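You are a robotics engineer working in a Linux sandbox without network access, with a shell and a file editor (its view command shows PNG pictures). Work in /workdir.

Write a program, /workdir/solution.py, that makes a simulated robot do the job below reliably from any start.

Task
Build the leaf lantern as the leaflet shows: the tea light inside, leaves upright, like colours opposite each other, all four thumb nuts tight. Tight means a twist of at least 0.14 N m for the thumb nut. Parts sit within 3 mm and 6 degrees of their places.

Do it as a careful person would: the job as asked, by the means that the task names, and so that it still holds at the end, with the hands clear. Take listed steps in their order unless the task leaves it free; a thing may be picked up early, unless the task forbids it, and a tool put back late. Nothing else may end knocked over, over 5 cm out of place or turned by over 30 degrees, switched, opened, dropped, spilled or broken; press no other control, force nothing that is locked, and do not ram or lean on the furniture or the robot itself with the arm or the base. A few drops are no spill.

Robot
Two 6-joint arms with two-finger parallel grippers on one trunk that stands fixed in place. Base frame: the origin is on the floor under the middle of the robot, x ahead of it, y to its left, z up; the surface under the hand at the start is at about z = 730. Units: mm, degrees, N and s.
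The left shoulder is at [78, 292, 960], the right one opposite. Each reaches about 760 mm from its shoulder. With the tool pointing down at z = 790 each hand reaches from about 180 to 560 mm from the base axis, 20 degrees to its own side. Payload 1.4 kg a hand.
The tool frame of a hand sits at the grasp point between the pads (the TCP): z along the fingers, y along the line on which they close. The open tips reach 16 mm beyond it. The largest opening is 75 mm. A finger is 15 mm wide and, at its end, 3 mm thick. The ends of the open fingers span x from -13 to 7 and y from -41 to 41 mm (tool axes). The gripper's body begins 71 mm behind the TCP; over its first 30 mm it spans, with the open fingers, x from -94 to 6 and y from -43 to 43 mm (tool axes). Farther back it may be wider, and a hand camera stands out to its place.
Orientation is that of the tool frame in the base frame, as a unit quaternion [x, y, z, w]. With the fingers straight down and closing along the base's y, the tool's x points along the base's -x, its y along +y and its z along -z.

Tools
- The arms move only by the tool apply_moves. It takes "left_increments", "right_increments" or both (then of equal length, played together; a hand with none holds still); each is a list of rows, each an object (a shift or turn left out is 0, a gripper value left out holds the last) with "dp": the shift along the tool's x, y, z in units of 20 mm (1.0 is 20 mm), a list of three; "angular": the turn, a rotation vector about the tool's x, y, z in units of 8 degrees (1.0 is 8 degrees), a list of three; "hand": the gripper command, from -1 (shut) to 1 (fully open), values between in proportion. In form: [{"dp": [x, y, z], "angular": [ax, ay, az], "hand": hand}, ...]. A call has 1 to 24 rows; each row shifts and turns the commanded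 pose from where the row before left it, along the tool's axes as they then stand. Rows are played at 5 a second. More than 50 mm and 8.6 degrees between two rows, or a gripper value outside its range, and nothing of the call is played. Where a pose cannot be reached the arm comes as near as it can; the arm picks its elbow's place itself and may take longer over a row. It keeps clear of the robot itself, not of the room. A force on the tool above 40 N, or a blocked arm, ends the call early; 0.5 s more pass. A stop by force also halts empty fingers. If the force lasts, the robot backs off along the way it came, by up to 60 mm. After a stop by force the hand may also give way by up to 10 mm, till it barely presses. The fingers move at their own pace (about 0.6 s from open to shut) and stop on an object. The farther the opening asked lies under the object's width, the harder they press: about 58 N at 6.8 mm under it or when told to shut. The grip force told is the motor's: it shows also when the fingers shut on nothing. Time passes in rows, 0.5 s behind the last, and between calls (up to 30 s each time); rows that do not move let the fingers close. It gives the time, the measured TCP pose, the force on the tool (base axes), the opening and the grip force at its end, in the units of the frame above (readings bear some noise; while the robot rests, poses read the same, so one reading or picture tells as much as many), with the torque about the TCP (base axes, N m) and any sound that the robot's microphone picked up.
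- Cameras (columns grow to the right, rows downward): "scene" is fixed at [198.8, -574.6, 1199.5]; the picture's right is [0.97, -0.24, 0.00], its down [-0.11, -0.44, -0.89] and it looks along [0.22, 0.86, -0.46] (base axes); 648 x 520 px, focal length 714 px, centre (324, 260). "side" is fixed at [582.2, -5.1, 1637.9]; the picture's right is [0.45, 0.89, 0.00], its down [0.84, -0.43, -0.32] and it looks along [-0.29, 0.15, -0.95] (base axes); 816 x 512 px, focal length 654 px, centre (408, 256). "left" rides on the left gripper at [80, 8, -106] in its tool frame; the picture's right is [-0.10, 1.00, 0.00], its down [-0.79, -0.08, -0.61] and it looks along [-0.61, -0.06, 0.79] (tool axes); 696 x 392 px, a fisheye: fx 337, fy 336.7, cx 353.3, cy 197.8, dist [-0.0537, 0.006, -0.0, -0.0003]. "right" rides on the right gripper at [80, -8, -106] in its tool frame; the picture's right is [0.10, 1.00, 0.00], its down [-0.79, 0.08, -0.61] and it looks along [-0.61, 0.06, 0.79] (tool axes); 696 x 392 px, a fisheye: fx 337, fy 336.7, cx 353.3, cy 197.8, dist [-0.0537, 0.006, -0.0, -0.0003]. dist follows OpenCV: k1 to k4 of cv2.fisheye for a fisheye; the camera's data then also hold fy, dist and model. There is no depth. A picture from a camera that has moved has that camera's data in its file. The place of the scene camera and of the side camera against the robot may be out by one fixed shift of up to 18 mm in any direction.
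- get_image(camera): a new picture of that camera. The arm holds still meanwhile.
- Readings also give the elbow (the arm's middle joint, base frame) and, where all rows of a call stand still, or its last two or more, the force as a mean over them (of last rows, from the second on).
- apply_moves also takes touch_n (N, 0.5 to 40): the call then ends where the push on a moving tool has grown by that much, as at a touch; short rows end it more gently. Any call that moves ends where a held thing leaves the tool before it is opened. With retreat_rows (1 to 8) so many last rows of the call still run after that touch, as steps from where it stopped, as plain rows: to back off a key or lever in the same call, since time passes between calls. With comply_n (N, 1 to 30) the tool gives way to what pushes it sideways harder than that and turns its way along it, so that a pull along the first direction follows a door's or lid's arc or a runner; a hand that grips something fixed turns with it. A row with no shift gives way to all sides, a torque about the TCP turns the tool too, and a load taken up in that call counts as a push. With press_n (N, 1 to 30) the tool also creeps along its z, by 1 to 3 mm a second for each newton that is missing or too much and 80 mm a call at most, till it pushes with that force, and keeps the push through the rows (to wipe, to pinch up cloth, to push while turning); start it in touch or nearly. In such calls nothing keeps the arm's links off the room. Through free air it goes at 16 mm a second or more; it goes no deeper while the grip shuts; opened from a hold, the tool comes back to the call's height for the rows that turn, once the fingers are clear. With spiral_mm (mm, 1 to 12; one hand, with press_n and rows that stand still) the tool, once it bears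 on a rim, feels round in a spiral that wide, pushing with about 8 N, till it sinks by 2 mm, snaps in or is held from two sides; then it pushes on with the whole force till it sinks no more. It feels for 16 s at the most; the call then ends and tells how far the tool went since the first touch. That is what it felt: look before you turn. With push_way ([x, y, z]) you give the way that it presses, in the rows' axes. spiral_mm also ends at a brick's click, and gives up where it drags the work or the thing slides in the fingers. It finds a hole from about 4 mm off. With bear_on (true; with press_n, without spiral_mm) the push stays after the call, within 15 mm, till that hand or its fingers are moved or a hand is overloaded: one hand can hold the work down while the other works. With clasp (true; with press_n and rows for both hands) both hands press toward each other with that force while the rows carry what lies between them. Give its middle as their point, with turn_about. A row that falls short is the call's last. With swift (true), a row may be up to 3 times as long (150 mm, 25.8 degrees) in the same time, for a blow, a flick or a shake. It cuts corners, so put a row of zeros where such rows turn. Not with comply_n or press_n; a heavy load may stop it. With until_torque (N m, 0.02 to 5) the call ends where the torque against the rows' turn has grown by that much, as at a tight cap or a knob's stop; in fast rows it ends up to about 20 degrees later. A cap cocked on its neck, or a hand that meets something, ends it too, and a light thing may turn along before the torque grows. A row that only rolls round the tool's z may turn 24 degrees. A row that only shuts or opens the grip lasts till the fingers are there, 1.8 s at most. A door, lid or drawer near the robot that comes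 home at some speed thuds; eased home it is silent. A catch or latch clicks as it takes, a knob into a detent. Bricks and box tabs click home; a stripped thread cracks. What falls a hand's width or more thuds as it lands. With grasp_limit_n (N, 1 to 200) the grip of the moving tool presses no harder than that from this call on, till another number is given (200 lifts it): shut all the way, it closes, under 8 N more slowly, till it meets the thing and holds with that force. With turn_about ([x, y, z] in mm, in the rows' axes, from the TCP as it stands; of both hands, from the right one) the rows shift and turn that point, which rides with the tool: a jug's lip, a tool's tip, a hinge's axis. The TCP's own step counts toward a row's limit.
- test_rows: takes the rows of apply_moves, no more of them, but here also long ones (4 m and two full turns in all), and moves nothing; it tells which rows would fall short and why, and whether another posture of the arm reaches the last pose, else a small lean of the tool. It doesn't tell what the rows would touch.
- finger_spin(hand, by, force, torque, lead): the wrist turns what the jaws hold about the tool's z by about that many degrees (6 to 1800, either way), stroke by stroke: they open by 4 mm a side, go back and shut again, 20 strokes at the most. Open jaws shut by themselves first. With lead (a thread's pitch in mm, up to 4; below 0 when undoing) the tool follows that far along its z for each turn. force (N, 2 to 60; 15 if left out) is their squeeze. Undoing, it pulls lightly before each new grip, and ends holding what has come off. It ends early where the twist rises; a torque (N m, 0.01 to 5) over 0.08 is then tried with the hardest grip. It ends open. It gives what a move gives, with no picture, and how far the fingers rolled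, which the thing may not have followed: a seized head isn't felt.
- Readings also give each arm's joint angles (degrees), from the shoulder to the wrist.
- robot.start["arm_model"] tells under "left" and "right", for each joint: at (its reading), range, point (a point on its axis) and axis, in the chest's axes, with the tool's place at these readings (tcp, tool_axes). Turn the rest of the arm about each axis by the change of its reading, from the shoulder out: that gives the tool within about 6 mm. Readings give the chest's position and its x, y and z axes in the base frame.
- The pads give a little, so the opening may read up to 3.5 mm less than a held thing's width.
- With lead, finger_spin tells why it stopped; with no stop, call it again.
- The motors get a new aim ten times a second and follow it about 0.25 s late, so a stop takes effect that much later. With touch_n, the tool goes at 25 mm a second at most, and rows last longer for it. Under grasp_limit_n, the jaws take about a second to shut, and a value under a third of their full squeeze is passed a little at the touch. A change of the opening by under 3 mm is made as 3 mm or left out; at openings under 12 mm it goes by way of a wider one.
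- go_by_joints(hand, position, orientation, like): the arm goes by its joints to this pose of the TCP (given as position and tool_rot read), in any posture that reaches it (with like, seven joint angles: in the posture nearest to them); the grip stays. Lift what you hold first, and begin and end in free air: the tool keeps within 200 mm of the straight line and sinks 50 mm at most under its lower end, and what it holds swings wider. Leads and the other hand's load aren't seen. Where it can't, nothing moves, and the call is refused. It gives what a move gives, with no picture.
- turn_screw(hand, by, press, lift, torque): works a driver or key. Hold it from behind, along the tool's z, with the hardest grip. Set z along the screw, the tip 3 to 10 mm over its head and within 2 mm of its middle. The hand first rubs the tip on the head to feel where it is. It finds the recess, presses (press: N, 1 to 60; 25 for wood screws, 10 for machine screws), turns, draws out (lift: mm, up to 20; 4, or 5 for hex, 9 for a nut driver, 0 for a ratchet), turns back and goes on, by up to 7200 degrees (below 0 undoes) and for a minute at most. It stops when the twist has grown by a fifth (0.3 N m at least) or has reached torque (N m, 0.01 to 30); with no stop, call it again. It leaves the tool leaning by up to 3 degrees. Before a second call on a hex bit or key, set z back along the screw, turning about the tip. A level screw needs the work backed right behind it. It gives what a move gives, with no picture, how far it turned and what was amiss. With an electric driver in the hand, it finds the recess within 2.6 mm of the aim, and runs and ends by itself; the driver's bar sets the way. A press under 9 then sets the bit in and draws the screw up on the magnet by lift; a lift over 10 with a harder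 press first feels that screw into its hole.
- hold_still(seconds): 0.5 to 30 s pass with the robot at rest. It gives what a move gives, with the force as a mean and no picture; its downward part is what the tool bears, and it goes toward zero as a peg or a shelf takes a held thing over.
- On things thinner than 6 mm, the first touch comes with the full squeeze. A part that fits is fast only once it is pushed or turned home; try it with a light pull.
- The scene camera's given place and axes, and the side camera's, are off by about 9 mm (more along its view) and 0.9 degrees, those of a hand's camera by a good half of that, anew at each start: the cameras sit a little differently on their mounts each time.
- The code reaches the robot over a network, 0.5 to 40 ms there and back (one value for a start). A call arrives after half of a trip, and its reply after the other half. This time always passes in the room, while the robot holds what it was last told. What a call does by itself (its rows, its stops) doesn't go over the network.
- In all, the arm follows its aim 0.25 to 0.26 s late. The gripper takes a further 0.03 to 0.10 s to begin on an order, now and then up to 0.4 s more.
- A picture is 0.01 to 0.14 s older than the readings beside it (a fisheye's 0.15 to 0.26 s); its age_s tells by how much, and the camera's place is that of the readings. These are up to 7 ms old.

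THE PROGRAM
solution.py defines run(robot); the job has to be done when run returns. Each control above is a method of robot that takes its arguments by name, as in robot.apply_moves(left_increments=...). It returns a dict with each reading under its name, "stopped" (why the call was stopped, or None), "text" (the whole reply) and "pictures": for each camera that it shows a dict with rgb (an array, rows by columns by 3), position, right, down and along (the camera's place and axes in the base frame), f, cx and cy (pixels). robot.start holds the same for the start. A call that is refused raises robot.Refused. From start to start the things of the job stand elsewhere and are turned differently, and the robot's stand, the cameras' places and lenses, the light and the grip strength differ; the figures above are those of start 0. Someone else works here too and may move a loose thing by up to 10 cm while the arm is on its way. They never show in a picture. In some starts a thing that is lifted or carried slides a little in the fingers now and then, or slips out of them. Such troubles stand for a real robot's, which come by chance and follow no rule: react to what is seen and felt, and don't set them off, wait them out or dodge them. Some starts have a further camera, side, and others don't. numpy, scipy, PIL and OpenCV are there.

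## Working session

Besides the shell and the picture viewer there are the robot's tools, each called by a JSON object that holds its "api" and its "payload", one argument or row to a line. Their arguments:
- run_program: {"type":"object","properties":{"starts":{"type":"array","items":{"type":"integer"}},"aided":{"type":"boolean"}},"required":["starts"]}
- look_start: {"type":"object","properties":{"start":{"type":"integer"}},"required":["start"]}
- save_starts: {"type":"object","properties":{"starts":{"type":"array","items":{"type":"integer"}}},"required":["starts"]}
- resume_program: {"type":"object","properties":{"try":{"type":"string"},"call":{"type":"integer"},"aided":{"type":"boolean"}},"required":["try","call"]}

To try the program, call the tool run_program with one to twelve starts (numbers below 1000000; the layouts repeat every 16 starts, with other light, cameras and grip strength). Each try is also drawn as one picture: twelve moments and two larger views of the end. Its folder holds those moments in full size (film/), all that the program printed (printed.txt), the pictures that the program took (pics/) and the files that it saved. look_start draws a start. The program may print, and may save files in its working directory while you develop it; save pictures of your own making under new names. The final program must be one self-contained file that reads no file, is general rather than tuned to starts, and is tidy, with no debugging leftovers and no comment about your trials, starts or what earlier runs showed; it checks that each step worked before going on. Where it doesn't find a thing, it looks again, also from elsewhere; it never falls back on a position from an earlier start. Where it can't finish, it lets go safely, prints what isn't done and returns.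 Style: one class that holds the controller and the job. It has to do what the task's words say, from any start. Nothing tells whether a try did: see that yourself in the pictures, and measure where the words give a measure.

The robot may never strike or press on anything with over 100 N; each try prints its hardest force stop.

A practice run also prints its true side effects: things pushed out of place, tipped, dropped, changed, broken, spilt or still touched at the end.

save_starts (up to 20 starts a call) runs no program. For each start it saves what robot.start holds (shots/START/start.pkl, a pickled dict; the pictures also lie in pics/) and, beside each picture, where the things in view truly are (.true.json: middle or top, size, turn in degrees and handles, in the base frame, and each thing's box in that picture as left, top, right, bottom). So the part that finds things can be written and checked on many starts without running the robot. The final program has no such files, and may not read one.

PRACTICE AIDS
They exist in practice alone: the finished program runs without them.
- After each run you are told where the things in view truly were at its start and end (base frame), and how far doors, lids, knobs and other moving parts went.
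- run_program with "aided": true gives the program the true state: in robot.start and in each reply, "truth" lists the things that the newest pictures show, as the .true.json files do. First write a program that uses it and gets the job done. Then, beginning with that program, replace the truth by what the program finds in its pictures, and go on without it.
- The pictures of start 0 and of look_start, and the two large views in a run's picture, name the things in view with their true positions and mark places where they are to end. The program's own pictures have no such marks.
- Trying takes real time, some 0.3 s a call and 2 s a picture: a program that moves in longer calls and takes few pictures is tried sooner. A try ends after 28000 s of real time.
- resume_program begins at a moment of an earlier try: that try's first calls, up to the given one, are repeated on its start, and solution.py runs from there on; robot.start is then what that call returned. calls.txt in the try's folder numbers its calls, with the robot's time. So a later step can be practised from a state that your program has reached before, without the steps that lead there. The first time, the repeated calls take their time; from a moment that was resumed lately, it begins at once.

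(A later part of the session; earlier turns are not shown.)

```bash
cd /workdir; cat src/e_find.py src/f_survey.py
```

```text
    # ------------------------------------------------------------------------ finding things

    def plan_view(self, view, frame, half_x, half_y, cell):
        """The picture laid onto the level plane of the frame, and where that plane can be seen."""
        xs, ys = np.arange(-half_x, half_x + cell / 2, cell), np.arange(-half_y, half_y + cell / 2, cell)
        grid = np.stack(np.broadcast_arrays(xs[:, None], ys, 0.0), -1)
        pixels = project(view.lens, place(inverse(self.eye(view)) @ frame, grid)).astype(np.float32)
        seen = cv2.remap(view.inside.astype(np.uint8), pixels, None, cv2.INTER_NEAREST) > 0
        return SimpleNamespace(rgb=cv2.remap(view.rgb, pixels, None, cv2.INTER_LINEAR), inside=seen, pixels=pixels, grid=grid, cell=cell, frame=frame)

    @staticmethod
    def materials(view):
        """Where a view shows wood, the green mat, black, white or brass, judged against the wood."""
        red, green, blue = np.moveaxis(2.2 * np.log(cv2.GaussianBlur(view.rgb, (0, 0), 0.7) + 4), -1, 0)
        tones = np.stack([green, green - red, blue - green], -1)
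        warm = view.inside & (tones[..., 1] < -0.2) & (view.rgb[..., 0] > 100)
        if warm.sum() < 50:
            warm = np.ones_like(warm)
        level, greener, bluer = np.moveaxis(tones - np.median(tones[warm], 0), -1, 0)
        kinds = {"wood": (level > -0.8) & (np.abs(greener) < 0.25) & (np.abs(bluer) < 0.5),
                 "mat": (level < -0.7) & (greener > 0.22) & (bluer < 0.45),
                 "black": (level < -1.3) & (greener > 0.15) & (bluer >= 0.45) | (level < -2.4) & (bluer > 0.1),
                 "white": (level > -0.6) & (greener > 0.15) & (bluer > 0.25) | (level > 0.55) & (bluer > 0.1),
                 "brass": (bluer < -0.35) & (greener < 0.3)}
        return {kind: (found & view.inside).astype(np.float32) for kind, found in kinds.items()}

    @staticmethod
    def best_square(plan, layers, yaws):
        """The place and yaw at which square bands (map, from, to) are best filled, and how well."""
        reach = int(1.42 * max(outer for _, _, outer in layers) / plan.cell)
        offsets = np.stack(np.meshgrid(*[np.arange(-reach, reach + 1) * plan.cell] * 2, indexing="ij"), -1)
        best = (-1.0, None)
        for yaw in yaws:
            distance = np.abs(offsets @ turn(Z * yaw)[:2, :2]).max(-1)
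            score = 1.0
            for layer, inner, outer in layers:
                band = ((distance >= inner) & (distance < outer)).astype(np.float32)
                filled, seen = (cv2.filter2D(image, -1, band / band.sum(), borderType=cv2.BORDER_CONSTANT)
                                for image in (layer, plan.inside.astype(np.float32)))
                score = score * np.maximum(filled, 0) / (seen + 0.15) * 1.15
            cell = np.unravel_index(score.argmax(), score.shape)
            if score[cell] > best[0]:
                best = (score[cell], plan.frame @ upright(plan.grid[cell], yaw))
        return best

    def spot_board(self, view):
        """Score and pose of the board, as far as the pose of the view's hand is right."""
        plan = self.plan_view(self.freeze(copy(view)), self.arms[view.hand].stand @ upright([450, 0, BOARD_TOP]), 300, 400, 4)
        kinds = self.materials(plan)
        score, middle = self.best_square(plan, [(kinds["mat"] + kinds["black"], 0, 70), (kinds["mat"], 70, 93), (kinds["wood"], 100, 120)],
                                         range(-20, 21, 4))
        return score, middle @ pose(-MAT * [1, 1, 0])

    def edge_map(self, views, frame, half_x, half_y):
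        """Edges that the views agree on in the level plane of the frame, as complex numbers of twice their direction."""
        total, weights = 0j, 0.3
        for view in views:
            plan = self.plan_view(view, frame, half_x, half_y, CELL)
            detail = np.minimum(np.minimum(*(length(np.gradient(plan.pixels, axis=axis)) for axis in (0, 1))), 1.5)
            along_x, along_y = np.gradient(cv2.GaussianBlur(np.log(plan.rgb + 15), (0, 0), 0.8), axis=(0, 1))
            slope = along_x + 1j * along_y
            weight = plan.inside * detail ** 2
            total = total + weight * (slope ** 2).sum(-1) / ((np.abs(slope) ** 2).sum(-1) + 0.05 ** 2)
            weights = weights + weight
        return total / weights, plan.grid

    def candidates(self, views, stance, centre, half_x, half_y):
        """Scores and poses, best first, at which a part might stand upright within that area."""
        edges, grid = self.edge_map(views, pose([*centre[:2], stance.height]), half_x + stance.radius, half_y + stance.radius)
        size = int(stance.radius / CELL) + 2
        scores = []
        for yaw in stance.yaws:
            points, tangents = (stance.edges[:, k:k + 3] @ turn(Z * yaw).T for k in (0, 3))
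            stencil = np.zeros((2 * size + 1,) * 2, complex)
            np.add.at(stencil, tuple((points[:, :2] / CELL + size).round().astype(int).T), -(tangents @ [1, 1j, 0]) ** 2 / len(points))
            scores.append(sum(cv2.filter2D(np.float32(share(edges)), -1, share(stencil), borderType=cv2.BORDER_CONSTANT) for share in (np.real, np.imag)))
        score, yaw = np.max(scores, 0), np.array(stance.yaws)[np.argmax(scores, 0)]
        peaks = np.argwhere((score == cv2.dilate(score, np.ones((9, 9)))) & (score > 0.2))
        found = [(score[i, j], upright(grid[i, j] + [*centre[:2], 0], yaw[i, j])) for i, j in peaks]
        return sorted(found, key=lambda entry: -entry[0])

    def evidence(self, view, material):
        """For each pixel: 1 where it shows this material on no known thing of it, -1 where nothing of it can be, else 0."""
        shows = self.materials(view)[material] > 0
        known = [name for name in self.parts if name not in HANDS]
        alike = [name for name in known if (self.parts[name].kind or KINDS["base"]).material == material and name != "room"]
        return np.float32(shows & ~self.silhouette(view, alike, 2)) - (~shows & view.inside & ~self.silhouette(view, known, 0))

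    def fallen(self, kind, views):
        """Poses, best first, in which a part that has fallen anyhow would show its colour where the views do."""
        chance, ground = np.random.default_rng(0), self.skyline(0)
        maps = [cv2.GaussianBlur(self.evidence(view, kind.material), (0, 0), 1.2) for view in views]
        body = kind.skin[::len(kind.skin) // 150 + 1] - kind.middle

        def weight(points):
            total = 0
            for view, evidence in zip(views, maps):
                cells = np.clip(project(view.lens, place(inverse(view.eye), points)).round().astype(int), 0, np.array(evidence.shape[::-1]) - 1)
                total = total + np.minimum(*(factor * evidence[cells[..., 1], cells[..., 0]] for factor in (1, 2)))
            return total

        def rested(trials):
            """Places, rotations and scores for rows of x, y, yaw, lean and spin, each let down onto what stands there."""
            rotations = Rotation.from_euler("ZXZ", trials[:, 2:], degrees=True).as_matrix().transpose(0, 2, 1)
            places = trials[:, None, :3] * [1, 1, 0]
            points = places + (body - unit(body)) @ rotations
            places[:, 0, 2] = (ground(points) - (body @ rotations)[..., 2]).max(1)
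            return places[:, 0], rotations.transpose(0, 2, 1), weight(places + (kind.paint - kind.middle) @ rotations).mean(1)

        cells = np.mgrid[-BOARD[0] - 40:BOARD[0] + 60:4, -BOARD[1] - 60:BOARD[1] + 60:4, TABLE + 2:160:4].reshape(3, -1).T
        cells = cells[cells[:, 2] > ground(cells)]
        odds = np.maximum(weight(cells) - 1.2, 0) ** 3
        if not odds.any():
            return []
        count, free = 5000, not kind.small
        trials = np.c_[chance.choice(cells[:, :2], count, p=odds / odds.sum()), chance.uniform(0, 360, count), chance.choice(kind.leans, count), np.zeros(count)]
        trials[::2, 3:] += free * chance.uniform(-1, 1, (count // 2, 2)) * [70, 20]
        trials[:, :2] -= Rotation.from_euler("ZXZ", trials[:, 2:], degrees=True).apply(chance.choice(kind.paint - kind.middle, count))[:, :2]
        scores = rested(trials)[2]
        for kept, rounds, step in ((1500, 8, 8), (500, 16, 4), (200, 30, 2)):
            order = np.argsort(-scores)[:kept]
            trials, scores = trials[order], scores[order]
            for _ in range(rounds):
                others = trials + step * chance.normal(size=(kept, 5)) * (chance.random((kept, 5)) < 0.5) * [0.7, 0.7, 1, free, 2 * free]
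                better = (found := rested(others)[2]) > scores
                trials[better], scores[better] = others[better], found[better]
        frames = []
        for middle, rotation, score in sorted(zip(*rested(trials)), key=lambda entry: -entry[2]):
            frame = pose(middle, rotation) @ pose(-kind.middle)
            ends = place(frame, kind.middle + [[0, 0, -25], [0, 0, 25]])
            if score > 0.3 * scores.max() and all(length(ends - other).max() > 9 for other, _ in frames):
                frames.append((ends, frame))
        return [frame for _, frame in frames[:24]]

    def settle(self, kind, frame):
        """Pose and slack of a part found in this pose: laid flat, where it is nearly so and on level ground."""
        lean = min(kind.leans, key=lambda lean: abs(lean - lean_of(frame)))
        axis = np.cross(Z, frame[:3, 2]) if 0 < lean < 180 else frame[:3, 0]
        rotation = turn(Z * np.degrees(np.arctan2(axis[1], axis[0]))) @ turn(X * lean)
        flat = pose(place(frame, kind.middle), rotation) @ pose(-kind.middle)
        points = place(flat, kind.skin)
        heights = self.skyline(0)(points[points[:, 2] < points[:, 2].min() + 1])
        if abs(lean - lean_of(frame)) < 4 and np.ptp(heights) == 0 and abs(points[:, 2].min() - heights[0]) < 10:
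            return lying(None, shifted(flat, (heights[0] - points[:, 2].min()) * Z), (FLAT.reshape(2, 3) @ np.abs(rotation)).ravel())
        return lying(None, frame, PROPPED)

    def locate(self, name, views, anyhow=True):
        """Looks for a missing part in these views: where it has been, upright on the table, and lying anyhow. Returns whether it is found."""
        part, kind, taken = self.missing[name], self.missing[name].kind, self.skyline(2)
        frames = [frame for _, frame in self.candidates(views, kind.stance, [0, 0], *(BOARD + 25)) if taken(frame[:3, 3]) < 5] if kind.stance else []
        frames = frames[:4] + (self.fallen(kind, views) if anyhow else [])
        guesses = [(0.12, haunt) for haunt in part.haunts] + [(0, self.settle(kind, frame)) for frame in frames]
        shows, self.parts[name], best = [self.materials(view)[kind.material] for view in views], part, (0.45, None)
        for bonus, guess in guesses:
            vars(part).update(guess)
            doubt = carried_spread(pose(kind.middle), np.multiply(part.slack, [3, 3, 3, 6, 6, 6]))
            self.fit(views, {name: (part.local, doubt)}, [name], (6, 4, 3, 2, 2))
            sights = [self.in_sight(view, place(self.where(name), kind.paint), name) for view in views]
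            colours = np.concatenate([image[tuple(pixels[shown].round().astype(int).T[::-1])] for image, (pixels, shown) in zip(shows, sights)])
            score = part.support * part.marks / (part.marks + 8) * min(1, colours.sum() / (0.7 * len(colours) + 5)) + bonus
            if score > best[0]:
                best = (score, dict(guess, local=part.local, rest=part.local if part.slack is PROPPED else part.rest))
        if best[1] is None:
            del self.parts[name]
            return False
        vars(part).update(best[1])
        del self.missing[name]
        return True

    def lose(self, name, reason):
        """Notes that a part's place is no longer known."""
        part = self.parts[name]
        if part.parent not in HANDS:
            part.haunts = [lying(part.parent, part.local, part.slack, part.rest)]
        if name != "base":
            part.lost_at = place(self.where(name), part.kind.middle)
            self.missing[name] = self.parts.pop(name)
        else:
            self.attach(name, None)
        raise self.Trouble(f"the {part.kind.title} {reason}")

    def viewpoints(self, point):
        """Hands and poses to look from: first round about the point, then all over the table."""
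        skylines, near = [self.skyline(margin, floor=40) for margin in (10, 15)], []
        for bearing in (180, 100, 260, 140, 220):
            way = turn(Z * bearing) @ X
            options = [(self.strain(hand, goal, 0, 75, skylines), hand, goal) for hand in HANDS for distance, tilt in ((70, 0), (120, 12), (190, 28))
                       for goal in [pointing([*point[:2], 165] + distance * way, bearing + 180, tilt)]]
            cost, hand, goal = min(options, key=lambda option: option[0])
            if cost < np.inf:
                near.append((hand, goal))
        return near + [(hand, self.true_pose(hand, mirrored(hand, *vantage))) for hand in HANDS for vantage in VANTAGES]

    def view_from(self, hand, goal):
        self.travel(hand, goal, 75)
        view = self.snap(hand)
        self.study([view], ["base"], (10, 6, 3, 2))
        return self.freeze(view)

    def search(self, name):
        """Looks for a missing part from one place after another."""
        views = []
        for hand, goal in self.viewpoints(self.missing[name].lost_at):
            with suppress(self.Trouble):
                views.append(self.view_from(hand, goal))
                if len(views) % 4 == 0 and self.locate(name, views):
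                    return
        raise self.Trouble(f"the {self.missing[name].kind.title} is nowhere to be seen")

    def redness(self, name, views):
        """How much redder than green the leaf on a pane looks."""
        points, total, weights = place(self.where(name), [[x, 0, z] for x in range(-18, 19, 3) for z in range(36, 76, 3)]), 0.0, 1e-9
        for view in views:
            normal = self.where(name)[:3, 1]
            facing = unit(self.eye(view)[:3, 3] - points[0]) @ normal
            pixels, shown = self.in_sight(view, points + 2 * np.sign(facing) * normal)
            red, green, _ = view.rgb[tuple(pixels[shown].round().astype(int).T[::-1])].T
            total, weights = total + facing ** 2 * ((red - green) / (red + green + 20)).sum(), weights + facing ** 2 * shown.sum()
        return total / weights

    # ------------------------------------------------------------------------ getting to know the place

    def calibrate_camera(self, hand, views):
        """Finds how the camera sits on the hand from the fingers, the only thing that stays dark in all views."""
        view = self.develop(hand, dict(views[0].lens, rgb=np.max([view.rgb for view in views], 0)))
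        self.arms[hand].mount = inverse(self.reading(hand)) @ camera_pose(views[-1].lens)
        parts, self.parts = self.parts, {}
        self.add(hand, shape([]), np.eye(4))
        self.add("fingers", shape([("edge", parts[hand].form.edges)], dark=True), np.eye(4), hand)
        self.fit([view], {"fingers": (np.eye(4), np.diag(np.square([3.5] * 3 + [0.35] * 3)))}, ["fingers"], (25, 16, 8, 4, 2))
        fingers, self.parts = self.parts["fingers"], parts
        if fingers.support > 0.8:
            self.arms[hand].mount = inverse(fingers.local) @ self.arms[hand].mount
        return fingers.support > 0.8

    def lay_out(self, board):
        """Makes this pose of the board the origin of the job's frame."""
        for arm in self.arms.values():
            arm.stand = inverse(board) @ arm.stand
        self.note(self.reply)
        self.add("board", board_shape(), np.eye(4))
        self.add("room", room_shape(), np.eye(4))
        self.add("platform", platform_shape(), inverse(board))
        self.add("base", base_shape(), pose(MAT), slack=FLAT)
        for k in range(4):
            self.add(f"post{k}", post_shape(), pose([-50, 150 + 55 * k, 0]), slack=[0.5, 0.5, 0.05, 0.2, 0.2, 1.5])
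            self.add(f"pane{k}", pane_shape(), nudged(RACK_SLOTS[k].frame, [0, 0, 0, -2, 0, 0]), slack=[1.5, 0.7, 0.05, 1.5, 0.05, 0.7])
            for name in (f"post{k}", f"pane{k}"):
                self.parts[name].rest = self.parts[name].local
        for name in ("roof", "dome", "light", *NUTS):
            self.add(name, KINDS[name.rstrip("0123")].form, np.eye(4))
            self.missing[name] = self.parts.pop(name)

    def lock_on(self, view):
        """Fits a view whose pose is still rough. Returns whether the board fits."""
        hand, landmarks = view.hand, ["board", "base", *(f"post{k}" for k in range(4))]
        prior = self.expected(hand)
        best = (0.0, prior[0])
        for start in (prior[0], inverse(self.spot_board(view)[1]) @ prior[0]):
            for reaches in ((24, 16, 10, 6), ()):
                self.parts[hand].local = start
                if reaches:
                    self.fit([view], {hand: prior}, ["board"], reaches)
                self.fit([view], {hand: prior}, landmarks, (12, 8, 5, 3, 2))
                agreement = sum(self.parts[name].support * self.parts[name].marks for name in landmarks)
                if agreement > best[0] and self.parts["board"].support > 0.7:
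                    best = (agreement, self.parts[hand].local)
        self.parts[hand].local = best[1]
        if best[0] > 60:
            self.fit([view], {hand: prior}, landmarks, (2,))
            self.learn(hand, *prior)
        return best[0] > 60

    def get_bearings(self, hand, shots):
        """Finds where the arm stands against the board from pairs of a reply and a view. Returns the views that fit."""
        self.note(shots[-1][0])
        if not self.calibrate_camera(hand, [view for _, view in shots]):
            return []
        views = []
        if "board" not in self.parts:
            spotted = []
            for reply, view in shots:
                self.note(reply)
                spotted.append(self.spot_board(view))
            self.lay_out(max(spotted, key=lambda entry: entry[0])[1])
        for last in (False, True):
            self.arms[hand].spread = np.diag(ARM_DOUBT ** 2) / (9 if last else 1)
            for reply, view in shots:
                self.note(reply)
                if self.lock_on(view) and last:
                    views.append(self.freeze(copy(view)))
                    self.parts["platform"].local = self.arms[hand].stand
        return views

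    def survey(self):
        """Calibrates both hands, and finds the board and all that lies on it."""
        shots = {hand: [] for hand in HANDS}
        for hand in HANDS:
            self.run_rows(hand, [mirrored(hand, *REST)], 75)
        for vantages in (VANTAGES[:7], VANTAGES[7:]):
            views = {}
            for hand in HANDS:
                for vantage in vantages:
                    self.run_rows(hand, [mirrored(hand, *vantage)])
                    shots[hand].append((self.reply, self.snap(hand)))
                views[hand] = self.get_bearings(hand, shots[hand])
                self.run_rows(hand, [mirrored(hand, *REST)])
            if min(map(len, views.values())) >= 4:
                views = views["left"] + views["right"]
                if all([self.locate(name, views, False) for name in list(self.missing)]) or len(shots["left"]) == len(VANTAGES):
                    self.study(views, ["base", *POSTS, *PANES])
                    self.red = set(sorted(PANES, key=lambda name: self.redness(name, views))[2:])
                    return
        raise self.Trouble("the cameras on the hands do not find the work board")
```

```bash
cd /workdir; cat src/g_plan.py
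```

```text
    # ------------------------------------------------------------------------ choosing how to take a part

    def strain(self, hand, goal, rise, opening, skylines):
        """How awkward it is to come down to this pose from rise mm above; infinite where that can't be done."""
        goals = [shifted(goal, height * Z) for height in (rise, 0)]
        reading = self.reading_for(hand, goal, 1)
        joints = [joints_of(hand, shifted(reading, height * Z)) for height in (rise, 0)]
        margin = min(margin for _, margin in joints)
        if margin < 4 or meets_robot(reading, opening):
            return np.inf
        failures = sum(length(twist_between(goal, barred) / [1, 1, 5, 0.3, 0.3, 0.3]) < 30 for other, barred in self.barred if other == hand)
        roll = joints[1][0][5]
        cramped = [self.headroom(with_motor(gripper_skin(opening), roll), goals, skyline) < 0.5 for skyline in skylines]
        if cramped[0] or failures > 1:
            return np.inf
        sight = np.linspace((goals[0] @ self.arms[hand].mount)[:3, 3], place(goal, PAD), 20)
        blind = (sight[:, 2] < skylines[1](sight)).any()
        across = max(0, 40 - SIDE[hand] * reading[1, 3]) / 25
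        return max(0, 30 - margin) / 4 + abs(roll) / 40 + across + 3 * sum(cramped) + 8 * blind + 8 * failures

    def skylines(self, *without, extra=()):
        return [self.skyline(margin, without, extra=extra) for margin in (1, 3, 6)]

    def seat_pose(self, seat):
        return self.where(seat.parent) @ seat.frame

    def best_turn(self, hand, name, grip, seat, skylines, opening):
        """Strain and pose of the part for the easiest of the like ways in which it can sit in the seat, held with this grip."""
        kind, options = self.parts[name].kind, []
        lean = leaning(kind, grip) if seat.free else None
        for spin in [upright([0, 0, 0], yaw) @ lean for yaw in range(0, 360, 30)] if seat.free else kind.turns:
            frame, strain = self.seat_pose(seat) @ spin, 0.0
            for yaw in range(0, seat.sweep + 1, 30):
                if strain < np.inf:
                    strain = max(strain, self.strain(hand, frame @ upright([0, 0, 0], -yaw) @ grip, seat.hover, opening, skylines))
            options.append((strain, spin))
        return min(options, key=lambda option: option[0])

    def plan(self, name, target, limit=np.inf, grips=None):
        """The hand and the grip that best take the part from where it is to the target seat; its cost is the limit if none does better."""
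        part, kind, skylines = self.parts[name], self.parts[name].kind, self.skylines(name)
        source, best = seat(np.eye(4), hover=kind.rise, parent=name), SimpleNamespace(cost=limit, hand=None)
        held = part.parent in HANDS
        for cost, grip in [(0, inverse(part.local))] if held else sorted(grips or kind.grips, key=lambda entry: entry[0]):
            for hand in [part.parent] if held else HANDS:
                if cost < best.cost:
                    first, spin = (0, np.eye(4)) if held else self.best_turn(hand, name, grip, source, skylines, kind.opening)
                    if cost + first < best.cost:
                        second, last_spin = self.best_turn(hand, name, squared(grip), target, skylines, kind.release)
                        if cost + first + second < best.cost:
                            end = self.seat_pose(target) @ last_spin
                            best = SimpleNamespace(cost=cost + first + second, name=name, hand=hand, grip=spin @ grip, end=end, goal=end @ squared(grip))
        return best

    def plan_righting(self, name):
        """How to take a part that has fallen over: from above, with the fingers slanted toward its foot as far as may be."""
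        kind, skylines, options = self.parts[name].kind, self.skylines(name), []
        flips = [np.eye(4), pose(POST_HEIGHT * Z, turn(X * 180))][:1 + (name in POSTS)]
        for flip, spin, tilt in product(flips, kind.turns, range(-175, 180, 5)):
            frame = self.where(name) @ flip @ spin
            tool = frame @ grip(kind.waist, tilt)
            if tool[2, 2] < -0.6 and abs(tool[2, 1]) < (0.14 if kind.small else 0.72) and (kind.small or abs(tilt) < 85):
                lift = max(0, 1.5 - self.headroom(gripper_skin(kind.opening), [tool], skylines[0]))
                tool = shifted(tool, lift * Z)
                options += [SimpleNamespace(cost=abs(tilt - 10) / 4 + lift / 2 + self.strain(hand, tool, kind.rise, kind.opening, skylines),
                                            hand=hand, frame=frame, grip=inverse(frame) @ tool) for hand in HANDS if lift < 9]
        spots = list(islice(self.free_spots(name), 20))
        for option in sorted(options, key=lambda option: option.cost):
            if option.cost < np.inf and any(self.best_turn(option.hand, name, option.grip, spot, skylines, kind.release)[0] < 12 for spot in spots):
                return option
        raise self.Trouble(f"no hand can take the {kind.title} from where it has fallen")

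    def ease(self, name, frame, skylines):
        """The least cost of taking the part from this pose."""
        kind, best = self.parts[name].kind, np.inf
        for cost, grip in sorted(kind.grips, key=lambda entry: entry[0]):
            for hand in HANDS:
                if cost < best:
                    best = min(best, cost + self.best_turn(hand, name, grip, seat(frame, hover=kind.rise, parent=None), skylines, kind.opening)[0])
        return best

    def lookout(self, hand, work):
        """A pose from which the hand can watch the lantern, across the line of sight of the other one at work there."""
        skylines, best = [self.skyline(margin) for margin in (8, 15)], (np.inf, None)
        sight = unit((work[0] @ self.arms[OTHER[hand]].mount)[:2, 2])
        for distance in (190, 220, 260):
            for bearing in SIDE[hand] * np.arange(60, 166, 15):
                way = turn(Z * bearing) @ X
                goal = pointing(self.where("base")[:3, 3] + distance * way + (130 + 0.35 * distance) * Z, bearing + 180, 30)
                cost = distance / 15 + 12 * (way[:2] @ sight) ** 2 - 3 * (length(goal[:3, 3] - self.where(hand)[:3, 3]) < 12)
                cost += self.strain(hand, goal, 0, 75, skylines)
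                if cost < best[0] and self.gaps(hand, [goal], work).min() > 36:
                    best = (cost, goal)
        return best[1]

    def plan_strokes(self, name, pinned):
        """How one hand can turn a nut in long and easy strokes; if pinned, while the other one's fingertips hold the roof down.

        A stroke is a whole number of the nut's eight flats."""
        axis, skylines, best = self.rod_axis(name, NUT_DOWN + 1.5), self.skylines(name), SimpleNamespace(cost=np.inf)
        yaws = np.arange(0, 360, 15)
        for hand in HANDS:
            pins = [(tilt / 10 + self.strain(OTHER[hand], pin, 20, 0, skylines), pin)
                    for spot in PIN_SPOTS if pinned and length(place(self.where("base"), spot) - axis[:3, 3]) > 100
                    for tilt in (10, 25, 40) for yaw in yaws[::2] for pin in [self.where("base") @ pose(spot) @ grip_above(2.5, tilt, yaw)]]
            pins = [(cost, pin) for cost, pin in pins if cost < np.inf] + [(40, self.true_pose(OTHER[hand], mirrored(OTHER[hand], *REST)))]
            for tilt in (0, 10, 20, 30):
                grip = grip_above(NUT_GRIP, tilt)
                goals = [axis @ upright([0, 0, 0], yaw) @ grip for yaw in yaws]
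                gaps = self.gaps(hand, goals, [pin for _, pin in pins], (34, 0))
                strains = np.c_[[self.strain(hand, goal, 20, 34, skylines) for goal in goals]] + np.where(gaps < 12, np.inf, np.maximum(35 - gaps, 0) / 5)
                for flats in (1, 2, 3, 4):
                    costs = np.max([np.roll(strains, k, 0) for k in range(3 * flats + 1)], 0) + [cost for cost, _ in pins] + tilt / 10 + 30 / flats
                    first, choice = np.unravel_index(costs.argmin(), costs.shape)
                    if costs.min() < best.cost:
                        best = SimpleNamespace(cost=costs.min(), name=name, hand=hand, grip=grip, first=yaws[first], last=yaws[first] - 45 * flats,
                                               pin=pins[choice][1] if choice < len(pins) - 1 else None, anchor=axis[:3, 3], pull=0)
        if best.cost == np.inf:
            raise self.Trouble("no hand can turn the thumb nut there")
        return best

    # ------------------------------------------------------------------------ choosing where to work

    def lane(self, site):
        """The strip of board over which the base slides between its mat and the site."""
        return np.vstack([place(frame, np.c_[rectangle(66, 66), np.full(4, 15)]) for frame in (pose(MAT), self.where("base"), site)])

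    def surroundings(self, name, site):
        """Skylines as they will be when the part's turn comes."""
        lantern = place(pose(MAT) if name == "dome" else site, np.c_[rectangle(66, 66), np.full(4, 135)])
        return self.skylines(name, "base", extra=[lantern])

    def in_lane(self, names, site):
        """Which of these things stand in the way of the base."""
        lane = self.skyline(10, self.parts, extra=[self.lane(site)])
        return [name for name in names if lane(place(self.where(name), skin(self.parts[name].form))).max() > 5]

    def loose(self):
        return [name for name in ("light", *NUTS, "dome") if name in self.parts and not self.parts[name].parent]

    def choose_site(self):
        """Where the lantern can be built with the least trouble: the panes need it within close reach of the hands."""
        base, home, best = self.parts["base"], self.where("base"), (np.inf, None)
        spots = [place(self.where("platform"), [x, y, BOARD_TOP]) for x in (415, 395, 375) for y in range(-40, 61, 20)]
        for site in [home, *(pose(spot * [1, 1, 0]) for spot in spots)]:
            if site is not home and (self.in_lane(["room", "roof", *POSTS, *PANES], site) or site[0, 3] < 72 - BOARD[0]):
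                continue
            cost = (site is not home) * (8 + 4 * len(self.in_lane(self.loose(), site)) + length(site[:3, 3] - home[:3, 3]) / 50)
            base.local = site
            for place_for_pane in PANE_SEATS:
                cost += self.plan(PANES[1], place_for_pane, best[0] - cost).cost if cost < best[0] else 0
            base.local = home
            if cost < best[0]:
                best = (cost, site)
        if best[1] is None:
            raise self.Trouble("there is no place where the hands reach all round the lantern")
        return best[1]

    def free_spots(self, name):
        """Seats on the board for a part that is to be put down, the handiest first."""
        part = self.parts[name]
        if name in PANES:
            others = [self.where(other)[:3, 3] for other in PANES if other in self.parts and other != name]
            yield from (slot for slot in RACK_SLOTS if all(length(slot.frame[:3, 3] - other) > 20 for other in others))
            return
        radius = length(part.kind.skin[:, :2]).max()
        taken, ground = self.skyline(int(radius) + 22, [name], extra=[self.lane(self.site)]), self.skyline(int(radius), self.parts)
        spots = np.mgrid[radius + 12 - BOARD[0]:BOARD[0] - radius:16, radius + 12 - BOARD[1]:BOARD[1] - radius:16, 0:1].reshape(3, -1).T
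        spots = spots[(taken(spots) < 1.5) & (ground(spots) == 0)]
        handy = length(place(inverse(self.where("platform")), spots)[:, :2] - [350, 0])
        spots = spots[np.argsort(length(spots - self.where(name)[:3, 3]) + handy)]
        while len(spots):
            yield seat(upright(spots[0], yaw_of(self.where(name))), hover=part.kind.lift, parent=None, free=True)
            spots = spots[length(spots - spots[0]) > 30]

    def plan_aside(self, name, onward=None):
        """A free spot for the part, and the plan for taking it there. From there it is easily taken, to the onward seat if one is given."""
        part, later, best = self.parts[name], self.surroundings(name, self.site), (np.inf, None, None)
        for count, spot in enumerate(self.free_spots(name)):
            if count > (5 if best[0] < np.inf else 40):
                break
            plan = self.plan(name, spot, best[0])
            if plan.hand:
                self.parts[name] = SimpleNamespace(**dict(vars(part), local=upright(spot.frame[:3, 3], yaw_of(plan.end)), parent=None))
                cost = plan.cost + (self.plan(name, onward, best[0] - plan.cost).cost if onward else self.ease(name, self.where(name), later))
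                self.parts[name] = part
                if cost < best[0] - 0.01:
                    best = (cost, plan, spot)
        return best[1:]
```

```bash
cd /workdir; cat src/i_nuts.py src/j_job.py src/z_run.py
```

```text
    # ------------------------------------------------------------------------ turning the nuts

    def rod_axis(self, name, height=None):
        """A frame on the rod that bears the nut, square with the base, at the nut's foot or at that height."""
        x, y, z = self.parts[name].local[:3, 3]
        return self.where("base") @ pose([50 * np.sign(x), 50 * np.sign(y), height or max(z, NUT_DOWN + 1.5)])

    def on_nut(self, plan, yaw):
        """Pose of the hand on the nut. In the course of a stroke it draws the lantern back by as much as that has crept."""
        return shifted(self.rod_axis(plan.name), (plan.first - yaw) * plan.pull) @ upright([0, 0, 0], yaw) @ plan.grip

    def round_rod(self, plan, first, last, step):
        """Aims that take the hand round the nut from the first yaw to the last."""
        return [self.reading_for(plan.hand, self.on_nut(plan, yaw)) for yaw in np.linspace(first, last, int(abs(last - first) / step) + 2)]

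    def stroke(self, plan, first, last, press=2):
        """Turns the gripped nut, with the command press mm too low. Returns the twist beyond what is read while it runs free."""
        part, twists = self.parts[plan.name], self.twists[plan.name]
        self.run_rows(plan.hand, [shifted(aim, -press * Z) for aim in self.round_rod(plan, first, last, 12)], rest=2, swing=12.4, swift=True)
        self.turned[plan.name] += (first - last) / 360
        part.local = pose([*50 * np.sign(part.local[:2, 3]), max(part.local[2, 3] - PITCH * (first - last) / 360, NUT_DOWN)], part.local[:3, :3])
        twists.append(self.reply[plan.hand + "_torque"][2])
        return twists[-1] - np.median(twists)

    def take_nut(self, plan, look=True):
        """Closes the fingers on a nut that is on its rod."""
        if look:
            if not self.watch(plan.hand, plan.name, (8, 4, 2)):
                self.lose(plan.name, "is not on its rod")
            if length(twist_between(self.on_nut(plan, plan.first), self.where(plan.hand))[:3]) > 6:
                self.correct(plan.hand, self.on_nut(plan, plan.first), pace=12)
                self.watch(plan.hand, plan.name)
        plan.pull = np.clip(plan.anchor - self.rod_axis(plan.name)[:3, 3], -4, 4) * [1, 1, 0] / (plan.first - plan.last)
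        self.steer(plan.hand, self.on_nut(plan, plan.first), 1.4)
        self.set_opening(plan.hand, 0, grasp_limit_n=FULL_SQUEEZE if plan.pin is None else NUT_SQUEEZE)
        if abs(self.width(plan.hand) - self.parts[plan.name].kind.width) > 3:
            self.bar(plan.hand, self.on_nut(plan, plan.first), "has missed the thumb nut")

    def leave_nut(self, plan, yaw):
        """Takes the push and the twist off the nut, and opens the fingers."""
        self.go(plan.hand, self.on_nut(plan, yaw + 2), rest=0)
        self.set_opening(plan.hand, self.arms[plan.hand].release)

    def start_nut(self, hand, name, seat):
        """Gives the nut that has just been set on its rod a first turn, and leaves it there."""
        part, yaw = self.parts[name], yaw_of(seat.frame)
        plan = SimpleNamespace(name=name, hand=hand, grip=inverse(part.local), first=yaw, pull=0)
        vars(part).update(seated(seat))
        self.twists[name], self.turned[name], self.arms[hand].load = [], 0.0, None
        self.stroke(plan, yaw, yaw - seat.sweep, 3)
        self.leave_nut(plan, yaw - seat.sweep)
        if not self.watch(hand, name):
            self.lose(name, "has not stayed on its rod")
        self.back_off(hand)

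    def pin_down(self, hand, pin):
        """Presses the closed fingertips on the roof, so that the lantern does not turn with a nut."""
        spot, self.arms[hand].release = inverse(self.where("base")) @ pin, 0
        self.watch(hand, "roof", (8, 4, 2))
        self.steer(hand, self.where("base") @ spot, 2.5)
        self.run_rows(hand, [shifted(self.arms[hand].aim, -9 * Z)], pace=4)
        for _ in range(3):
            if self.reply[hand + "_force"][2] < 9:
                self.run_rows(hand, [shifted(self.arms[hand].aim, -3 * Z)])

    def come_to_nut(self, name, pinned):
        """Brings one hand over the nut, and the other one onto the roof or out of the way. Returns the plan for the strokes."""
        plan = self.plan_strokes(name, pinned)
        hand, helper = plan.hand, OTHER[plan.hand]
        self.arms[hand].release, self.arms[helper].watching = 34, False
        above = shifted(self.on_nut(plan, plan.first), 25 * Z)
        self.make_room(hand, [self.on_nut(plan, yaw) for yaw in np.linspace(plan.first, plan.last, 5)], 34)
        self.travel(hand, above, 34)
        if plan.pin is not None:
            self.travel(helper, shifted(plan.pin, 20 * Z), 0, clearance=4)
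            self.travel(hand, above, 34, clearance=4)
            self.pin_down(helper, plan.pin)
        return plan

    def swing_back(self, plan, yaw):
        self.run_rows(plan.hand, self.round_rod(plan, yaw, plan.first, 14), swing=15, swift=True)

    def run_down(self, name):
        """Runs a nut down its rod in long strokes, until it is near the roof."""
        if self.turned[name] > FREE_TURNS - 0.1:
            return
        plan = self.come_to_nut(name, False)
        while True:
            self.take_nut(plan)
            last = max(plan.last, plan.first - 360 * (FREE_TURNS - self.turned[name]))
            if self.stroke(plan, plan.first, last) > 0.15:
                self.turned[name] = FREE_TURNS
            self.leave_nut(plan, last)
            if self.turned[name] > FREE_TURNS - 0.1:
                return self.back_off(plan.hand)
            self.swing_back(plan, last)

    def tighten(self, name):
        """Turns a nut on in small steps, feeling the twist after each, until it is tight."""
        plan = self.come_to_nut(name, True)
        press, felt = 11 if plan.pin is None else 2, [0.0]
        for count in range(int(4 * 360 / (plan.first - plan.last))):
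            self.take_nut(plan, count % 2 == 0 or plan.pin is None)
            yaw, tight = plan.first, False
            while yaw > plan.last and not tight:
                step = min(9 if felt[-1] < 0.2 else 3, yaw - plan.last)
                felt.append(self.stroke(plan, yaw, yaw - step, press))
                yaw, tight = yaw - step, felt[-1] > 1.3 * TIGHT or min(felt[-2:]) > TIGHT or min(felt[-5:]) > 0.8 * TIGHT
            self.leave_nut(plan, yaw)
            if tight:
                for hand in HANDS:
                    self.back_off(hand)
                self.watch(plan.hand, name)
                return
            self.swing_back(plan, yaw)
        raise self.Trouble("the thumb nut does not come tight")

    # ------------------------------------------------------------------------ the job

    def attempt(self, step, *arguments):
        """Does a step; after any trouble, frees the hands from the work and begins the step anew."""
        for tries in range(1, TRIES + 1):
            try:
                if tries > 1:
                    self.recover()
                return step(*arguments)
            except self.Trouble:
                if tries == TRIES:
                    raise

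    def recover(self):
        for hand, arm in self.arms.items():
            if arm.load == "base":
                self.put_lantern_down(hand)
            if not arm.load and self.width(hand) < arm.release - 3:
                self.set_opening(hand, arm.release)
            self.back_off(hand)
            arm.aim = self.reading(hand)

    def find_missing(self):
        for name in list(self.missing):
            self.search(name)

    def waiting(self, names):
        """Those of the parts that are not yet built in."""
        return [name for name in names if name not in self.family("base")]

    def install(self, names, seat):
        """Builds one of these parts in at the seat, unless one is there. Returns its name."""
        self.find_missing()
        for name in names:
            if name in self.family("base") and length(self.offset(name, seat)[:2]) < 10:
                return name
        hand, name = self.fetch(self.waiting(names), seat)
        seat = self.insert(hand, name, seat)
        if name in NUTS:
            self.start_nut(hand, name, seat)
        else:
            self.let_go(hand, name, seat)
        return name

    def fasten(self, seat, tight):
        name = self.install(NUTS, seat)
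        self.run_down(name)
        if tight:
            self.tighten(name)

    def clear_site(self):
        """Moves what lies in the way of the base, or would be too close beside the lantern to be taken."""
        self.find_missing()
        moving = length(self.site - self.where("base")).max() > 15
        for name in [arm.load for arm in self.arms.values() if arm.load]:
            self.set_aside(name)
        for name in self.loose():
            if moving and self.in_lane([name], self.site) or self.ease(name, self.where(name), self.surroundings(name, self.site)) > 14:
                self.set_aside(name)

    def bring_to(self, site, move, within):
        """Moves the base in that way until it is within so many mm and degrees of the site."""
        for _ in range(5):
            if np.abs(twist_between(site, self.where("base"))).max() > within:
                move(site)

    def build(self):
        """The steps of the leaflet. Yields the name of each before it is done."""
        yield "the tea light"
        self.survey()
        self.site = self.choose_site()
        if "light" in self.parts and self.plan("light", LIGHT_SEAT, 15).hand:
            self.attempt(self.install, ["light"], LIGHT_SEAT)
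        self.attempt(self.clear_site)
        self.attempt(self.bring_to, self.site, self.drag_base, 11)
        self.attempt(self.install, ["light"], LIGHT_SEAT)
        yield "the posts"
        for place_for_post in POST_SEATS:
            self.attempt(self.install, POSTS, place_for_post)
        yield "the panes"
        first = self.attempt(self.install, PANES, PANE_SEATS[0])
        alike = [name for name in PANES if (name in self.red) == (first in self.red)]
        for place_for_pane in PANE_SEATS[1:3]:
            self.attempt(self.install, [name for name in PANES if name not in alike], place_for_pane)
        self.attempt(self.install, alike, PANE_SEATS[3])
        yield "the roof"
        self.attempt(self.install, ["roof"], ROOF_PLACE)
        yield "the thumb nuts"
        for tight, place_for_nut in product((False, True, True), NUT_SEATS):
            self.attempt(self.fasten, place_for_nut, tight)
        yield "the dome"
        self.parts["base"].kind = KINDS["lantern"]
        with suppress(self.Trouble):
            self.attempt(self.bring_to, pose(MAT), self.carry_lantern, 2)
        self.attempt(self.install, ["dome"], DOME_SEAT)

    def stand_down(self):
        """Puts down what the hands hold, and takes them clear of the work."""
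        self.recover()
        for arm in self.arms.values():
            if arm.load:
                self.set_aside(arm.load)
        for hand in HANDS:
            self.park(hand)

    def work(self):
        begun = []
        try:
            for step in self.build():
                begun.append(step)
            print("The lantern is built.")
        except (self.Trouble, self.robot.Refused) as trouble:
            print(f"The lantern is not finished: {begun[-1]} and all after that are not done, because {trouble}.")
        with suppress(self.Trouble, self.robot.Refused):
            if "base" in self.parts:
                self.attempt(self.stand_down)


def run(robot):
    LanternBuilder(robot).work()
```

```bash
cd /workdir; cat dev/devmix.py dev/x8.py dev/x11.py dev/mk.sh dev/lg.sh dev/of.sh dev/l2.sh dev/nl.sh; wc -l dev/rp.py dev/fd.py
```

```text
# ======== dev only
import pickle, time
np.set_printoptions(suppress=True,linewidth=220,precision=2)
LOG=open('log.txt','a') if __name__!='off' else None
def log(*a):
    if LOG: print(*a,file=LOG,flush=True)
class Spy:
    def __init__(s,robot): s._r=robot; s.n=0; s.start=robot.start; s.Refused=robot.Refused; s.truth=robot.start.get('truth')
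    def __getattr__(s,k):
        f=getattr(s._r,k)
        def g(**kw):
            r=f(**kw); s.n+=1
            if r.get('truth'): s.truth=r['truth']
            if k!='get_image':
                h='left' if ('left_increments' in kw or kw.get('hand')=='left') else 'right'
                o={a:b for a,b in kw.items() if 'increments' not in a}
                log(f'  #{s.n}',k,h,len(kw.get(h+'_increments',[])),o,'t',r.get('clock'),'w',r.get(h+'_grip_width'),'F',r.get(h+'_force'),'T',r.get(h+'_torque'),(r.get('stopped') or '')[:260],{a:b for a,b in r.items() if a not in s.start and 'mean' not in a and 'allow' not in a and a!='truth' and 'stopped' not in a } or '')
            return r
        return g
class Dev(LanternBuilder):
    def state(s):
        def pk(parts): return {n:dict({k:v for k,v in vars(p).items() if k not in('form','kind')},kind=next((k for k in KINDS if KINDS[k] is p.kind),None)) for n,p in parts.items()}
        return dict(parts=pk(s.parts),missing=pk(s.missing),arms=s.arms,reply={k:v for k,v in s.reply.items() if k not in('pictures','text','truth')},
                    rest={k:v for k,v in vars(s).items() if k not in('parts','arms','reply','robot','missing','rng')})
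    def restore(s,st):
        forms=dict(boar=board_shape,room=room_shape,plat=platform_shape)
        s.arms=st['arms']; s.reply=st['reply']; vars(s).update(st['rest'])
        def un(parts):
            out={}
            for n,p in parts.items():
                if n=='z': continue
                k=KINDS.get(p.get('kind') or n.rstrip('0123'))
                out[n]=SimpleNamespace(**dict({'haunts':[],'lost_at':p['local'][:3,3]},**dict(p,kind=k)),form=gripper_shape(s.arms[n].opening) if n in HANDS else k.form if k else forms[n[:4]]())
            return out
        s.parts=un(st['parts']); s.missing=un(st.get('missing',{}))
    def keep(s,tag,**kw):
        with open('states.pkl','ab') as f: pickle.dump(dict(tag=tag,n=s.robot.n,state=s.state(),**kw),f)
    def run_rows(s,hand,aims,*a,**k):
        A=s.arms[hand]; b=(A.aim,s.reading(hand))
        try: return super().run_rows(hand,aims,*a,**k)
        finally:
            with open('moves.pkl','ab') as f: pickle.dump((s.robot.n,hand,*b,A.aim,s.reading(hand),s.reply[hand+'_force'],s.reply[hand+'_joint angles']),f)
    def snap(s,hand):
        v=super().snap(hand); v.n=s.robot.n; return v
    def study(s,views,names,reaches=(6,3,2),slack=None):
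        if LOG: s.keep('study',views=[(v.hand,v.n,{k:x for k,x in v.lens.items() if k!='rgb'},getattr(v,'eye',None),None if v.hand else np.packbits(v.inside)) for v in views],names=names,reaches=reaches,slack=slack)
        b={n:s.parts[n].local for n in s.parts}
        f=super().study(views,names,reaches,slack)
        log('   look',[(v.hand,v.n) for v in views],'board %.2f'%s.parts['board'].support,*[f'{v.hand} {twist_between(b[v.hand],s.parts[v.hand].local)}' for v in views if v.hand],
            *['| %s %.2f/%d %s'%(n,s.parts[n].support,s.parts[n].marks,twist_between(b[n],s.parts[n].local)) for n in names if s.parts[n].marks>5])
        return f
    def resume(s,run,n):
        f=open(f'/workdir/runs/{run}/states.pkl','rb')
        while True:
            d=pickle.load(f)
            if d['tag']=='mark' and d['n']==n: break
        s.restore(d['state']); s.robot.n=n
        s.note(s.robot.start)
    def mark(s,t=''):
        s.keep('mark'); log('== MARK',s.robot.n,t,'t=%.0f'%s.reply['clock']); print(t,s.robot.n,end='; ')
    def attempt(s,step,*a):
        def g(*a):
            try: return step(*a)
            except s.Trouble as e: log('!! TROUBLE',s.robot.n,e); print('[!%d %s]'%(s.robot.n,str(e)[:70]),end=' '); raise
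        r=super().attempt(g,*a); s.mark(r if isinstance(r,str) else getattr(step,'__name__','')[:5]); return r
    def stroke(s,plan,*a):
        r=super().stroke(plan,*a); log('   stroke',plan.name,tuple(map(float,a)),'felt [%.2f]'%r,'left %.2f/%.2f'%(s.parts[plan.name].local[2,3]-NUT_DOWN,s.turned[plan.name])); return r
    def survey(s):
        super().survey(); log('missing',list(s.missing),'red',s.red,*[f'{n} {brief(s.where(n))};' for n in s.parts]); s.mark('survey')

def brief(a):
    if isinstance(a,np.ndarray) and a.shape==(4,4): return f'<{a[:3,3]} z{a[:3,2]} yaw {yaw_of(a):.0f}>'
    if isinstance(a,SimpleNamespace) and hasattr(a,'cost'): return '{'+' '.join(f'{k}={brief(v)}' for k,v in vars(a).items())+'}'
    if isinstance(a,(list,tuple)): return '['+' '.join(brief(x) for x in a[:6])+']'
    if isinstance(a,SimpleNamespace) and hasattr(a,'entry'): return 'seat'+brief(a.frame)
    if callable(a) or isinstance(a,SimpleNamespace): return '.'
    if isinstance(a,float): return '%.2f'%a
    return str(a)[:80]
def trace(name,pre=True,post=False):
    f=getattr(LanternBuilder,name,None)
    if f is None: return
    def g(s,*a,**k):
        if pre: log('>>',name,*map(brief,a),*[f'{x}={brief(y)}' for x,y in k.items()])
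        t=time.time(); r=f(s,*a,**k)
        if post: log('<<',name,*([] if pre else [x for x in a if isinstance(x,str)]),brief(r),'%.1fs'%(time.time()-t))
        return r
    g.__name__=name; setattr(Dev,name,g)
for n in 'pick insert let_go line_up lose install search drag_base carry_lantern pin_down set_aside fetch tighten run_down take_fallen start_nut recover clear_site travel back_off bar'.split(): trace(n)
for n in 'plan offset lookout locate choose_site plan_aside plan_righting plan_strokes regain follow_board'.split(): trace(n,False,True)
def guarded(fn,cls=None):
    def run(robot):
        s=(cls or Dev)(Spy(robot)); t=time.time()
        try: fn(s)
        except Exception as e:
            import traceback; log(traceback.format_exc()); print('EXC',s.robot.n,repr(e)[:200])
        print('%.0f s real, %.0f cpu'%(time.time()-t,time.process_time()))
    return run

def resumed(run_,n,until=None):
    """continues the job from a mark"""
    @guarded
    def run(s):
        s.resume(run_,n); s.turned=dict(dict.fromkeys(NUTS,0.),**s.turned); s.twists=dict({k:[] for k in NUTS},**s.twists)
        Dev.survey=lambda s:None
        if s.robot.n>0 and any(k in s.family('base') for k in POSTS):
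            Dev.clear_site=lambda s:None; Dev.drag_base=lambda s,site:None; Dev.choose_site=lambda s:s.site
        if length(s.site-pose(MAT)).max()>1e-6: Dev.choose_site=lambda s:s.site
        for step in s.build():
            if step==until: break
    return run

class Dropper(Dev):
    """lets chosen carries end in a drop, for practice"""
    odds={}; most=1
    def __init__(s,robot):
        super().__init__(robot); s.fuse=None; s.drops={}; s.rescue=False
        s.rng=np.random.default_rng(int(abs(sum(robot.start['left_joint angles']+robot.start['right_joint angles'])*1000+robot.start['pictures']['scene']['rgb'].sum()))%2**31)
        call=robot.apply_moves
        def moves(**k):
            h='left' if 'left_increments' in k else 'right'; rows=k[h+'_increments']
            if s.fuse is not None and s.arms[h].load:
                for i,r in enumerate(rows):
                    s.fuse-=length(np.array(r['dp']))>.2
                    if s.fuse<0:
                        s.fuse=None; w=s.width(h); log('** DROP',s.arms[h].load); print('*drop',end=' ')
                        call(**{h+'_increments':rows[:i]+[dict(r,hand=(w+6)/37.5-1)]})
                        return dict(call(**{h+'_increments':[{'hand':-1}]}),stopped='the held thing left the tool')
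            return call(**k)
        robot.apply_moves=moves
    def fetch(s,names,seat):
        s.fuse=None; return super().fetch(names,seat)
    def set_aside(s,*a):
        s.rescue=True; s.fuse=None
        try: return super().set_aside(*a)
        finally: s.rescue=False
    def pick(s,hand,name,grip):
        k=name.rstrip('0123')
        if not s.rescue and name not in s.drops and s.arms[hand].load!=name:
            s.drops[name]=s.rng.random()<s.odds.get(k,0)
            if s.drops[name]: s.fuse=int(s.rng.integers(2,13))
        return super().pick(hand,name,grip)
    def let_go(s,*a): s.fuse=None; return super().let_go(*a)
    def start_nut(s,*a): s.fuse=None; return super().start_nut(*a)
    def locate(s,name,views,*a):
        r=super().locate(name,views,*a)
        if r and not a: log('** FOUND',name,brief(s.where(name)),s.parts[name].parent,'%.2f'%s.parts[name].support); print('@%s %.0f,%.0f,%.0f L%.0f'%(name,*place(s.where(name),s.parts[name].kind.middle),lean_of(s.where(name))),end=' ')
        return r

@guarded
def run(s):
    s.work()
TRIES=4
Dropper.odds=dict(light=.6,post=.7,nut=1)
_vp=LanternBuilder.viewpoints
Dropper.viewpoints=lambda s,p:_vp(s,p)[:8]
def job(s):
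    def go(*a):
        try: s.attempt(*a)
        except s.Trouble as e:
            print('GIVEUP',end=' '); log('** GIVEUP')
            for n in list(s.missing): del s.missing[n]; gone.append(n)
            if s.handled in s.parts and s.handled not in s.family('base'): gone.append(s.handled)
            s.attempt(s.stand_down)
    gone=[]
    s.survey(); s.site=s.choose_site()
    if "light" in s.parts and s.plan("light", LIGHT_SEAT, 15).hand: go(s.install,['light'],LIGHT_SEAT)
    s.attempt(s.clear_site); s.attempt(s.bring_to,s.site,s.drag_base,11)
    if 'light' not in gone: go(s.install,['light'],LIGHT_SEAT)
    for k,p in enumerate(POST_SEATS): go(s.install,[n for n in POSTS if n not in gone],p)
    for p in NUT_SEATS[1:3]: go(s.install,[n for n in NUTS if n not in gone],p)
run=guarded(job,Dropper)
#!/bin/sh
# usage: mk.sh [dev experiment file]   (no argument: clean build)
cd /workdir
if [ -n "$1" ]; then cat $(ls src/[a-y]*.py | sort) dev/devmix.py "$@" > solution.py; else cat $(ls src/*.py | sort) > solution.py; fi
python -m py_compile solution.py
#!/bin/sh
# lg.sh RUN FROM TO : compact log between call numbers
awk -v a=$2 -v b=$3 '/^  #/{n=substr($1,2)+0} n>=a&&n<=b' /workdir/runs/$1/log.txt | sed -E 's/apply_moves //; s/ \{\} / /; s/\[ +/[/g; s/ +/ /g; s/-?0\. /0 /g; s/-?0\.\]/0]/g; s/ T \[[^]]*\]//' | cut -c1-${4:-230}
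#!/bin/sh
# of.sh RUN FROM TO : moves with force + offsets, compact
awk -v a=$2 -v b=$3 '/^  #/{n=substr($1,2)+0} n>=a&&n<=b' /workdir/runs/$1/log.txt | grep '^  #\|<< offset\|^!!\|^>> [ilp][neo]\|regain' | sed -E 's/apply_moves //; s/ \{\} t [0-9.]+ / /; s/ T \[[^]]*\]//; s/<< offset [a-z0-9]+/  ->/; s/ [0-9.]+s$//; s/ +/ /g' | uniq | cut -c1-110 | awk '/^ #/{printf "\n%s",$0;next}{printf " %s",$0}'; echo
#!/bin/sh
# l2.sh RUN FROM TO NAME : log with only that part and the base
sh /workdir/dev/lg.sh $1 $2 $3 1500 | grep -v -E '^<< plan |line_up' | python -c "
import sys,re
for l in sys.stdin:
    l=l.rstrip()
    if ' look ' in l:
        p=l.split('| '); m=re.findall(r\"'(\w)\w*', (\d+)\",p[0]); l=' L'+','.join(a+b for a,b in m)+' '+re.search(r'board \S+',p[0]).group(0)[6:]+' '+' '.join(q.strip() for q in p[1:] if q.split()[0] in '$4'.split(','))
    l=re.sub(r' t \S+','',l); l=re.sub(r\"\{'stops so far[^}]*\}\",'',l)
    print(l[:${5:-170}])
"
#!/bin/sh
# compact nut log: nl.sh RUN FROM TO
sh /workdir/dev/lg.sh $1 $2 $3 1500 | python -c "
import sys,re
out=[];last=''
for l in sys.stdin:
    if l.startswith(' #'): last=l
    elif ' stroke ' in l:
        m=re.search(r'\((.*)\) felt \[(.*)\] left (\S+)',l); a=[float(x) for x in re.findall(r'-?\d+\.?\d*',m.group(1).replace('float64',''))]
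        F=eval(re.search(r'F (\[[^]]*\])',last).group(1))
        out.append('%s%.0f:%s(%.0f,%.0f)'%('\n'+last.split()[0]+' L'+m.group(3)+' w'+re.search(r' w (\S+)',last).group(1)+' ' if new else '',a[0]-a[1],m.group(2).split()[-1].replace('0.','.'),(F[0]**2+F[1]**2)**.5,F[2])); new=False
    elif ' look ' in l:
        new=True; m=re.search(r'\| base (\S+) \[([^]]*)\]',l)
        if m:
            v=[float(x) for x in m.group(2).split()]
            if max(abs(v[0]),abs(v[1]),abs(v[5]))>1 or float(m.group(1).split('/')[0])<.6: out.append('[base %s %.0f %.0f %.0fdeg]'%(m.group(1),v[0],v[1],v[5]))
    elif re.search('MARK|TROUB|plan_stroke|regain.*True',l): out.append('\n'+l.strip()[:110]); new=True
print(*out)
"
  42 dev/rp.py
  25 dev/fd.py
  67 total
```

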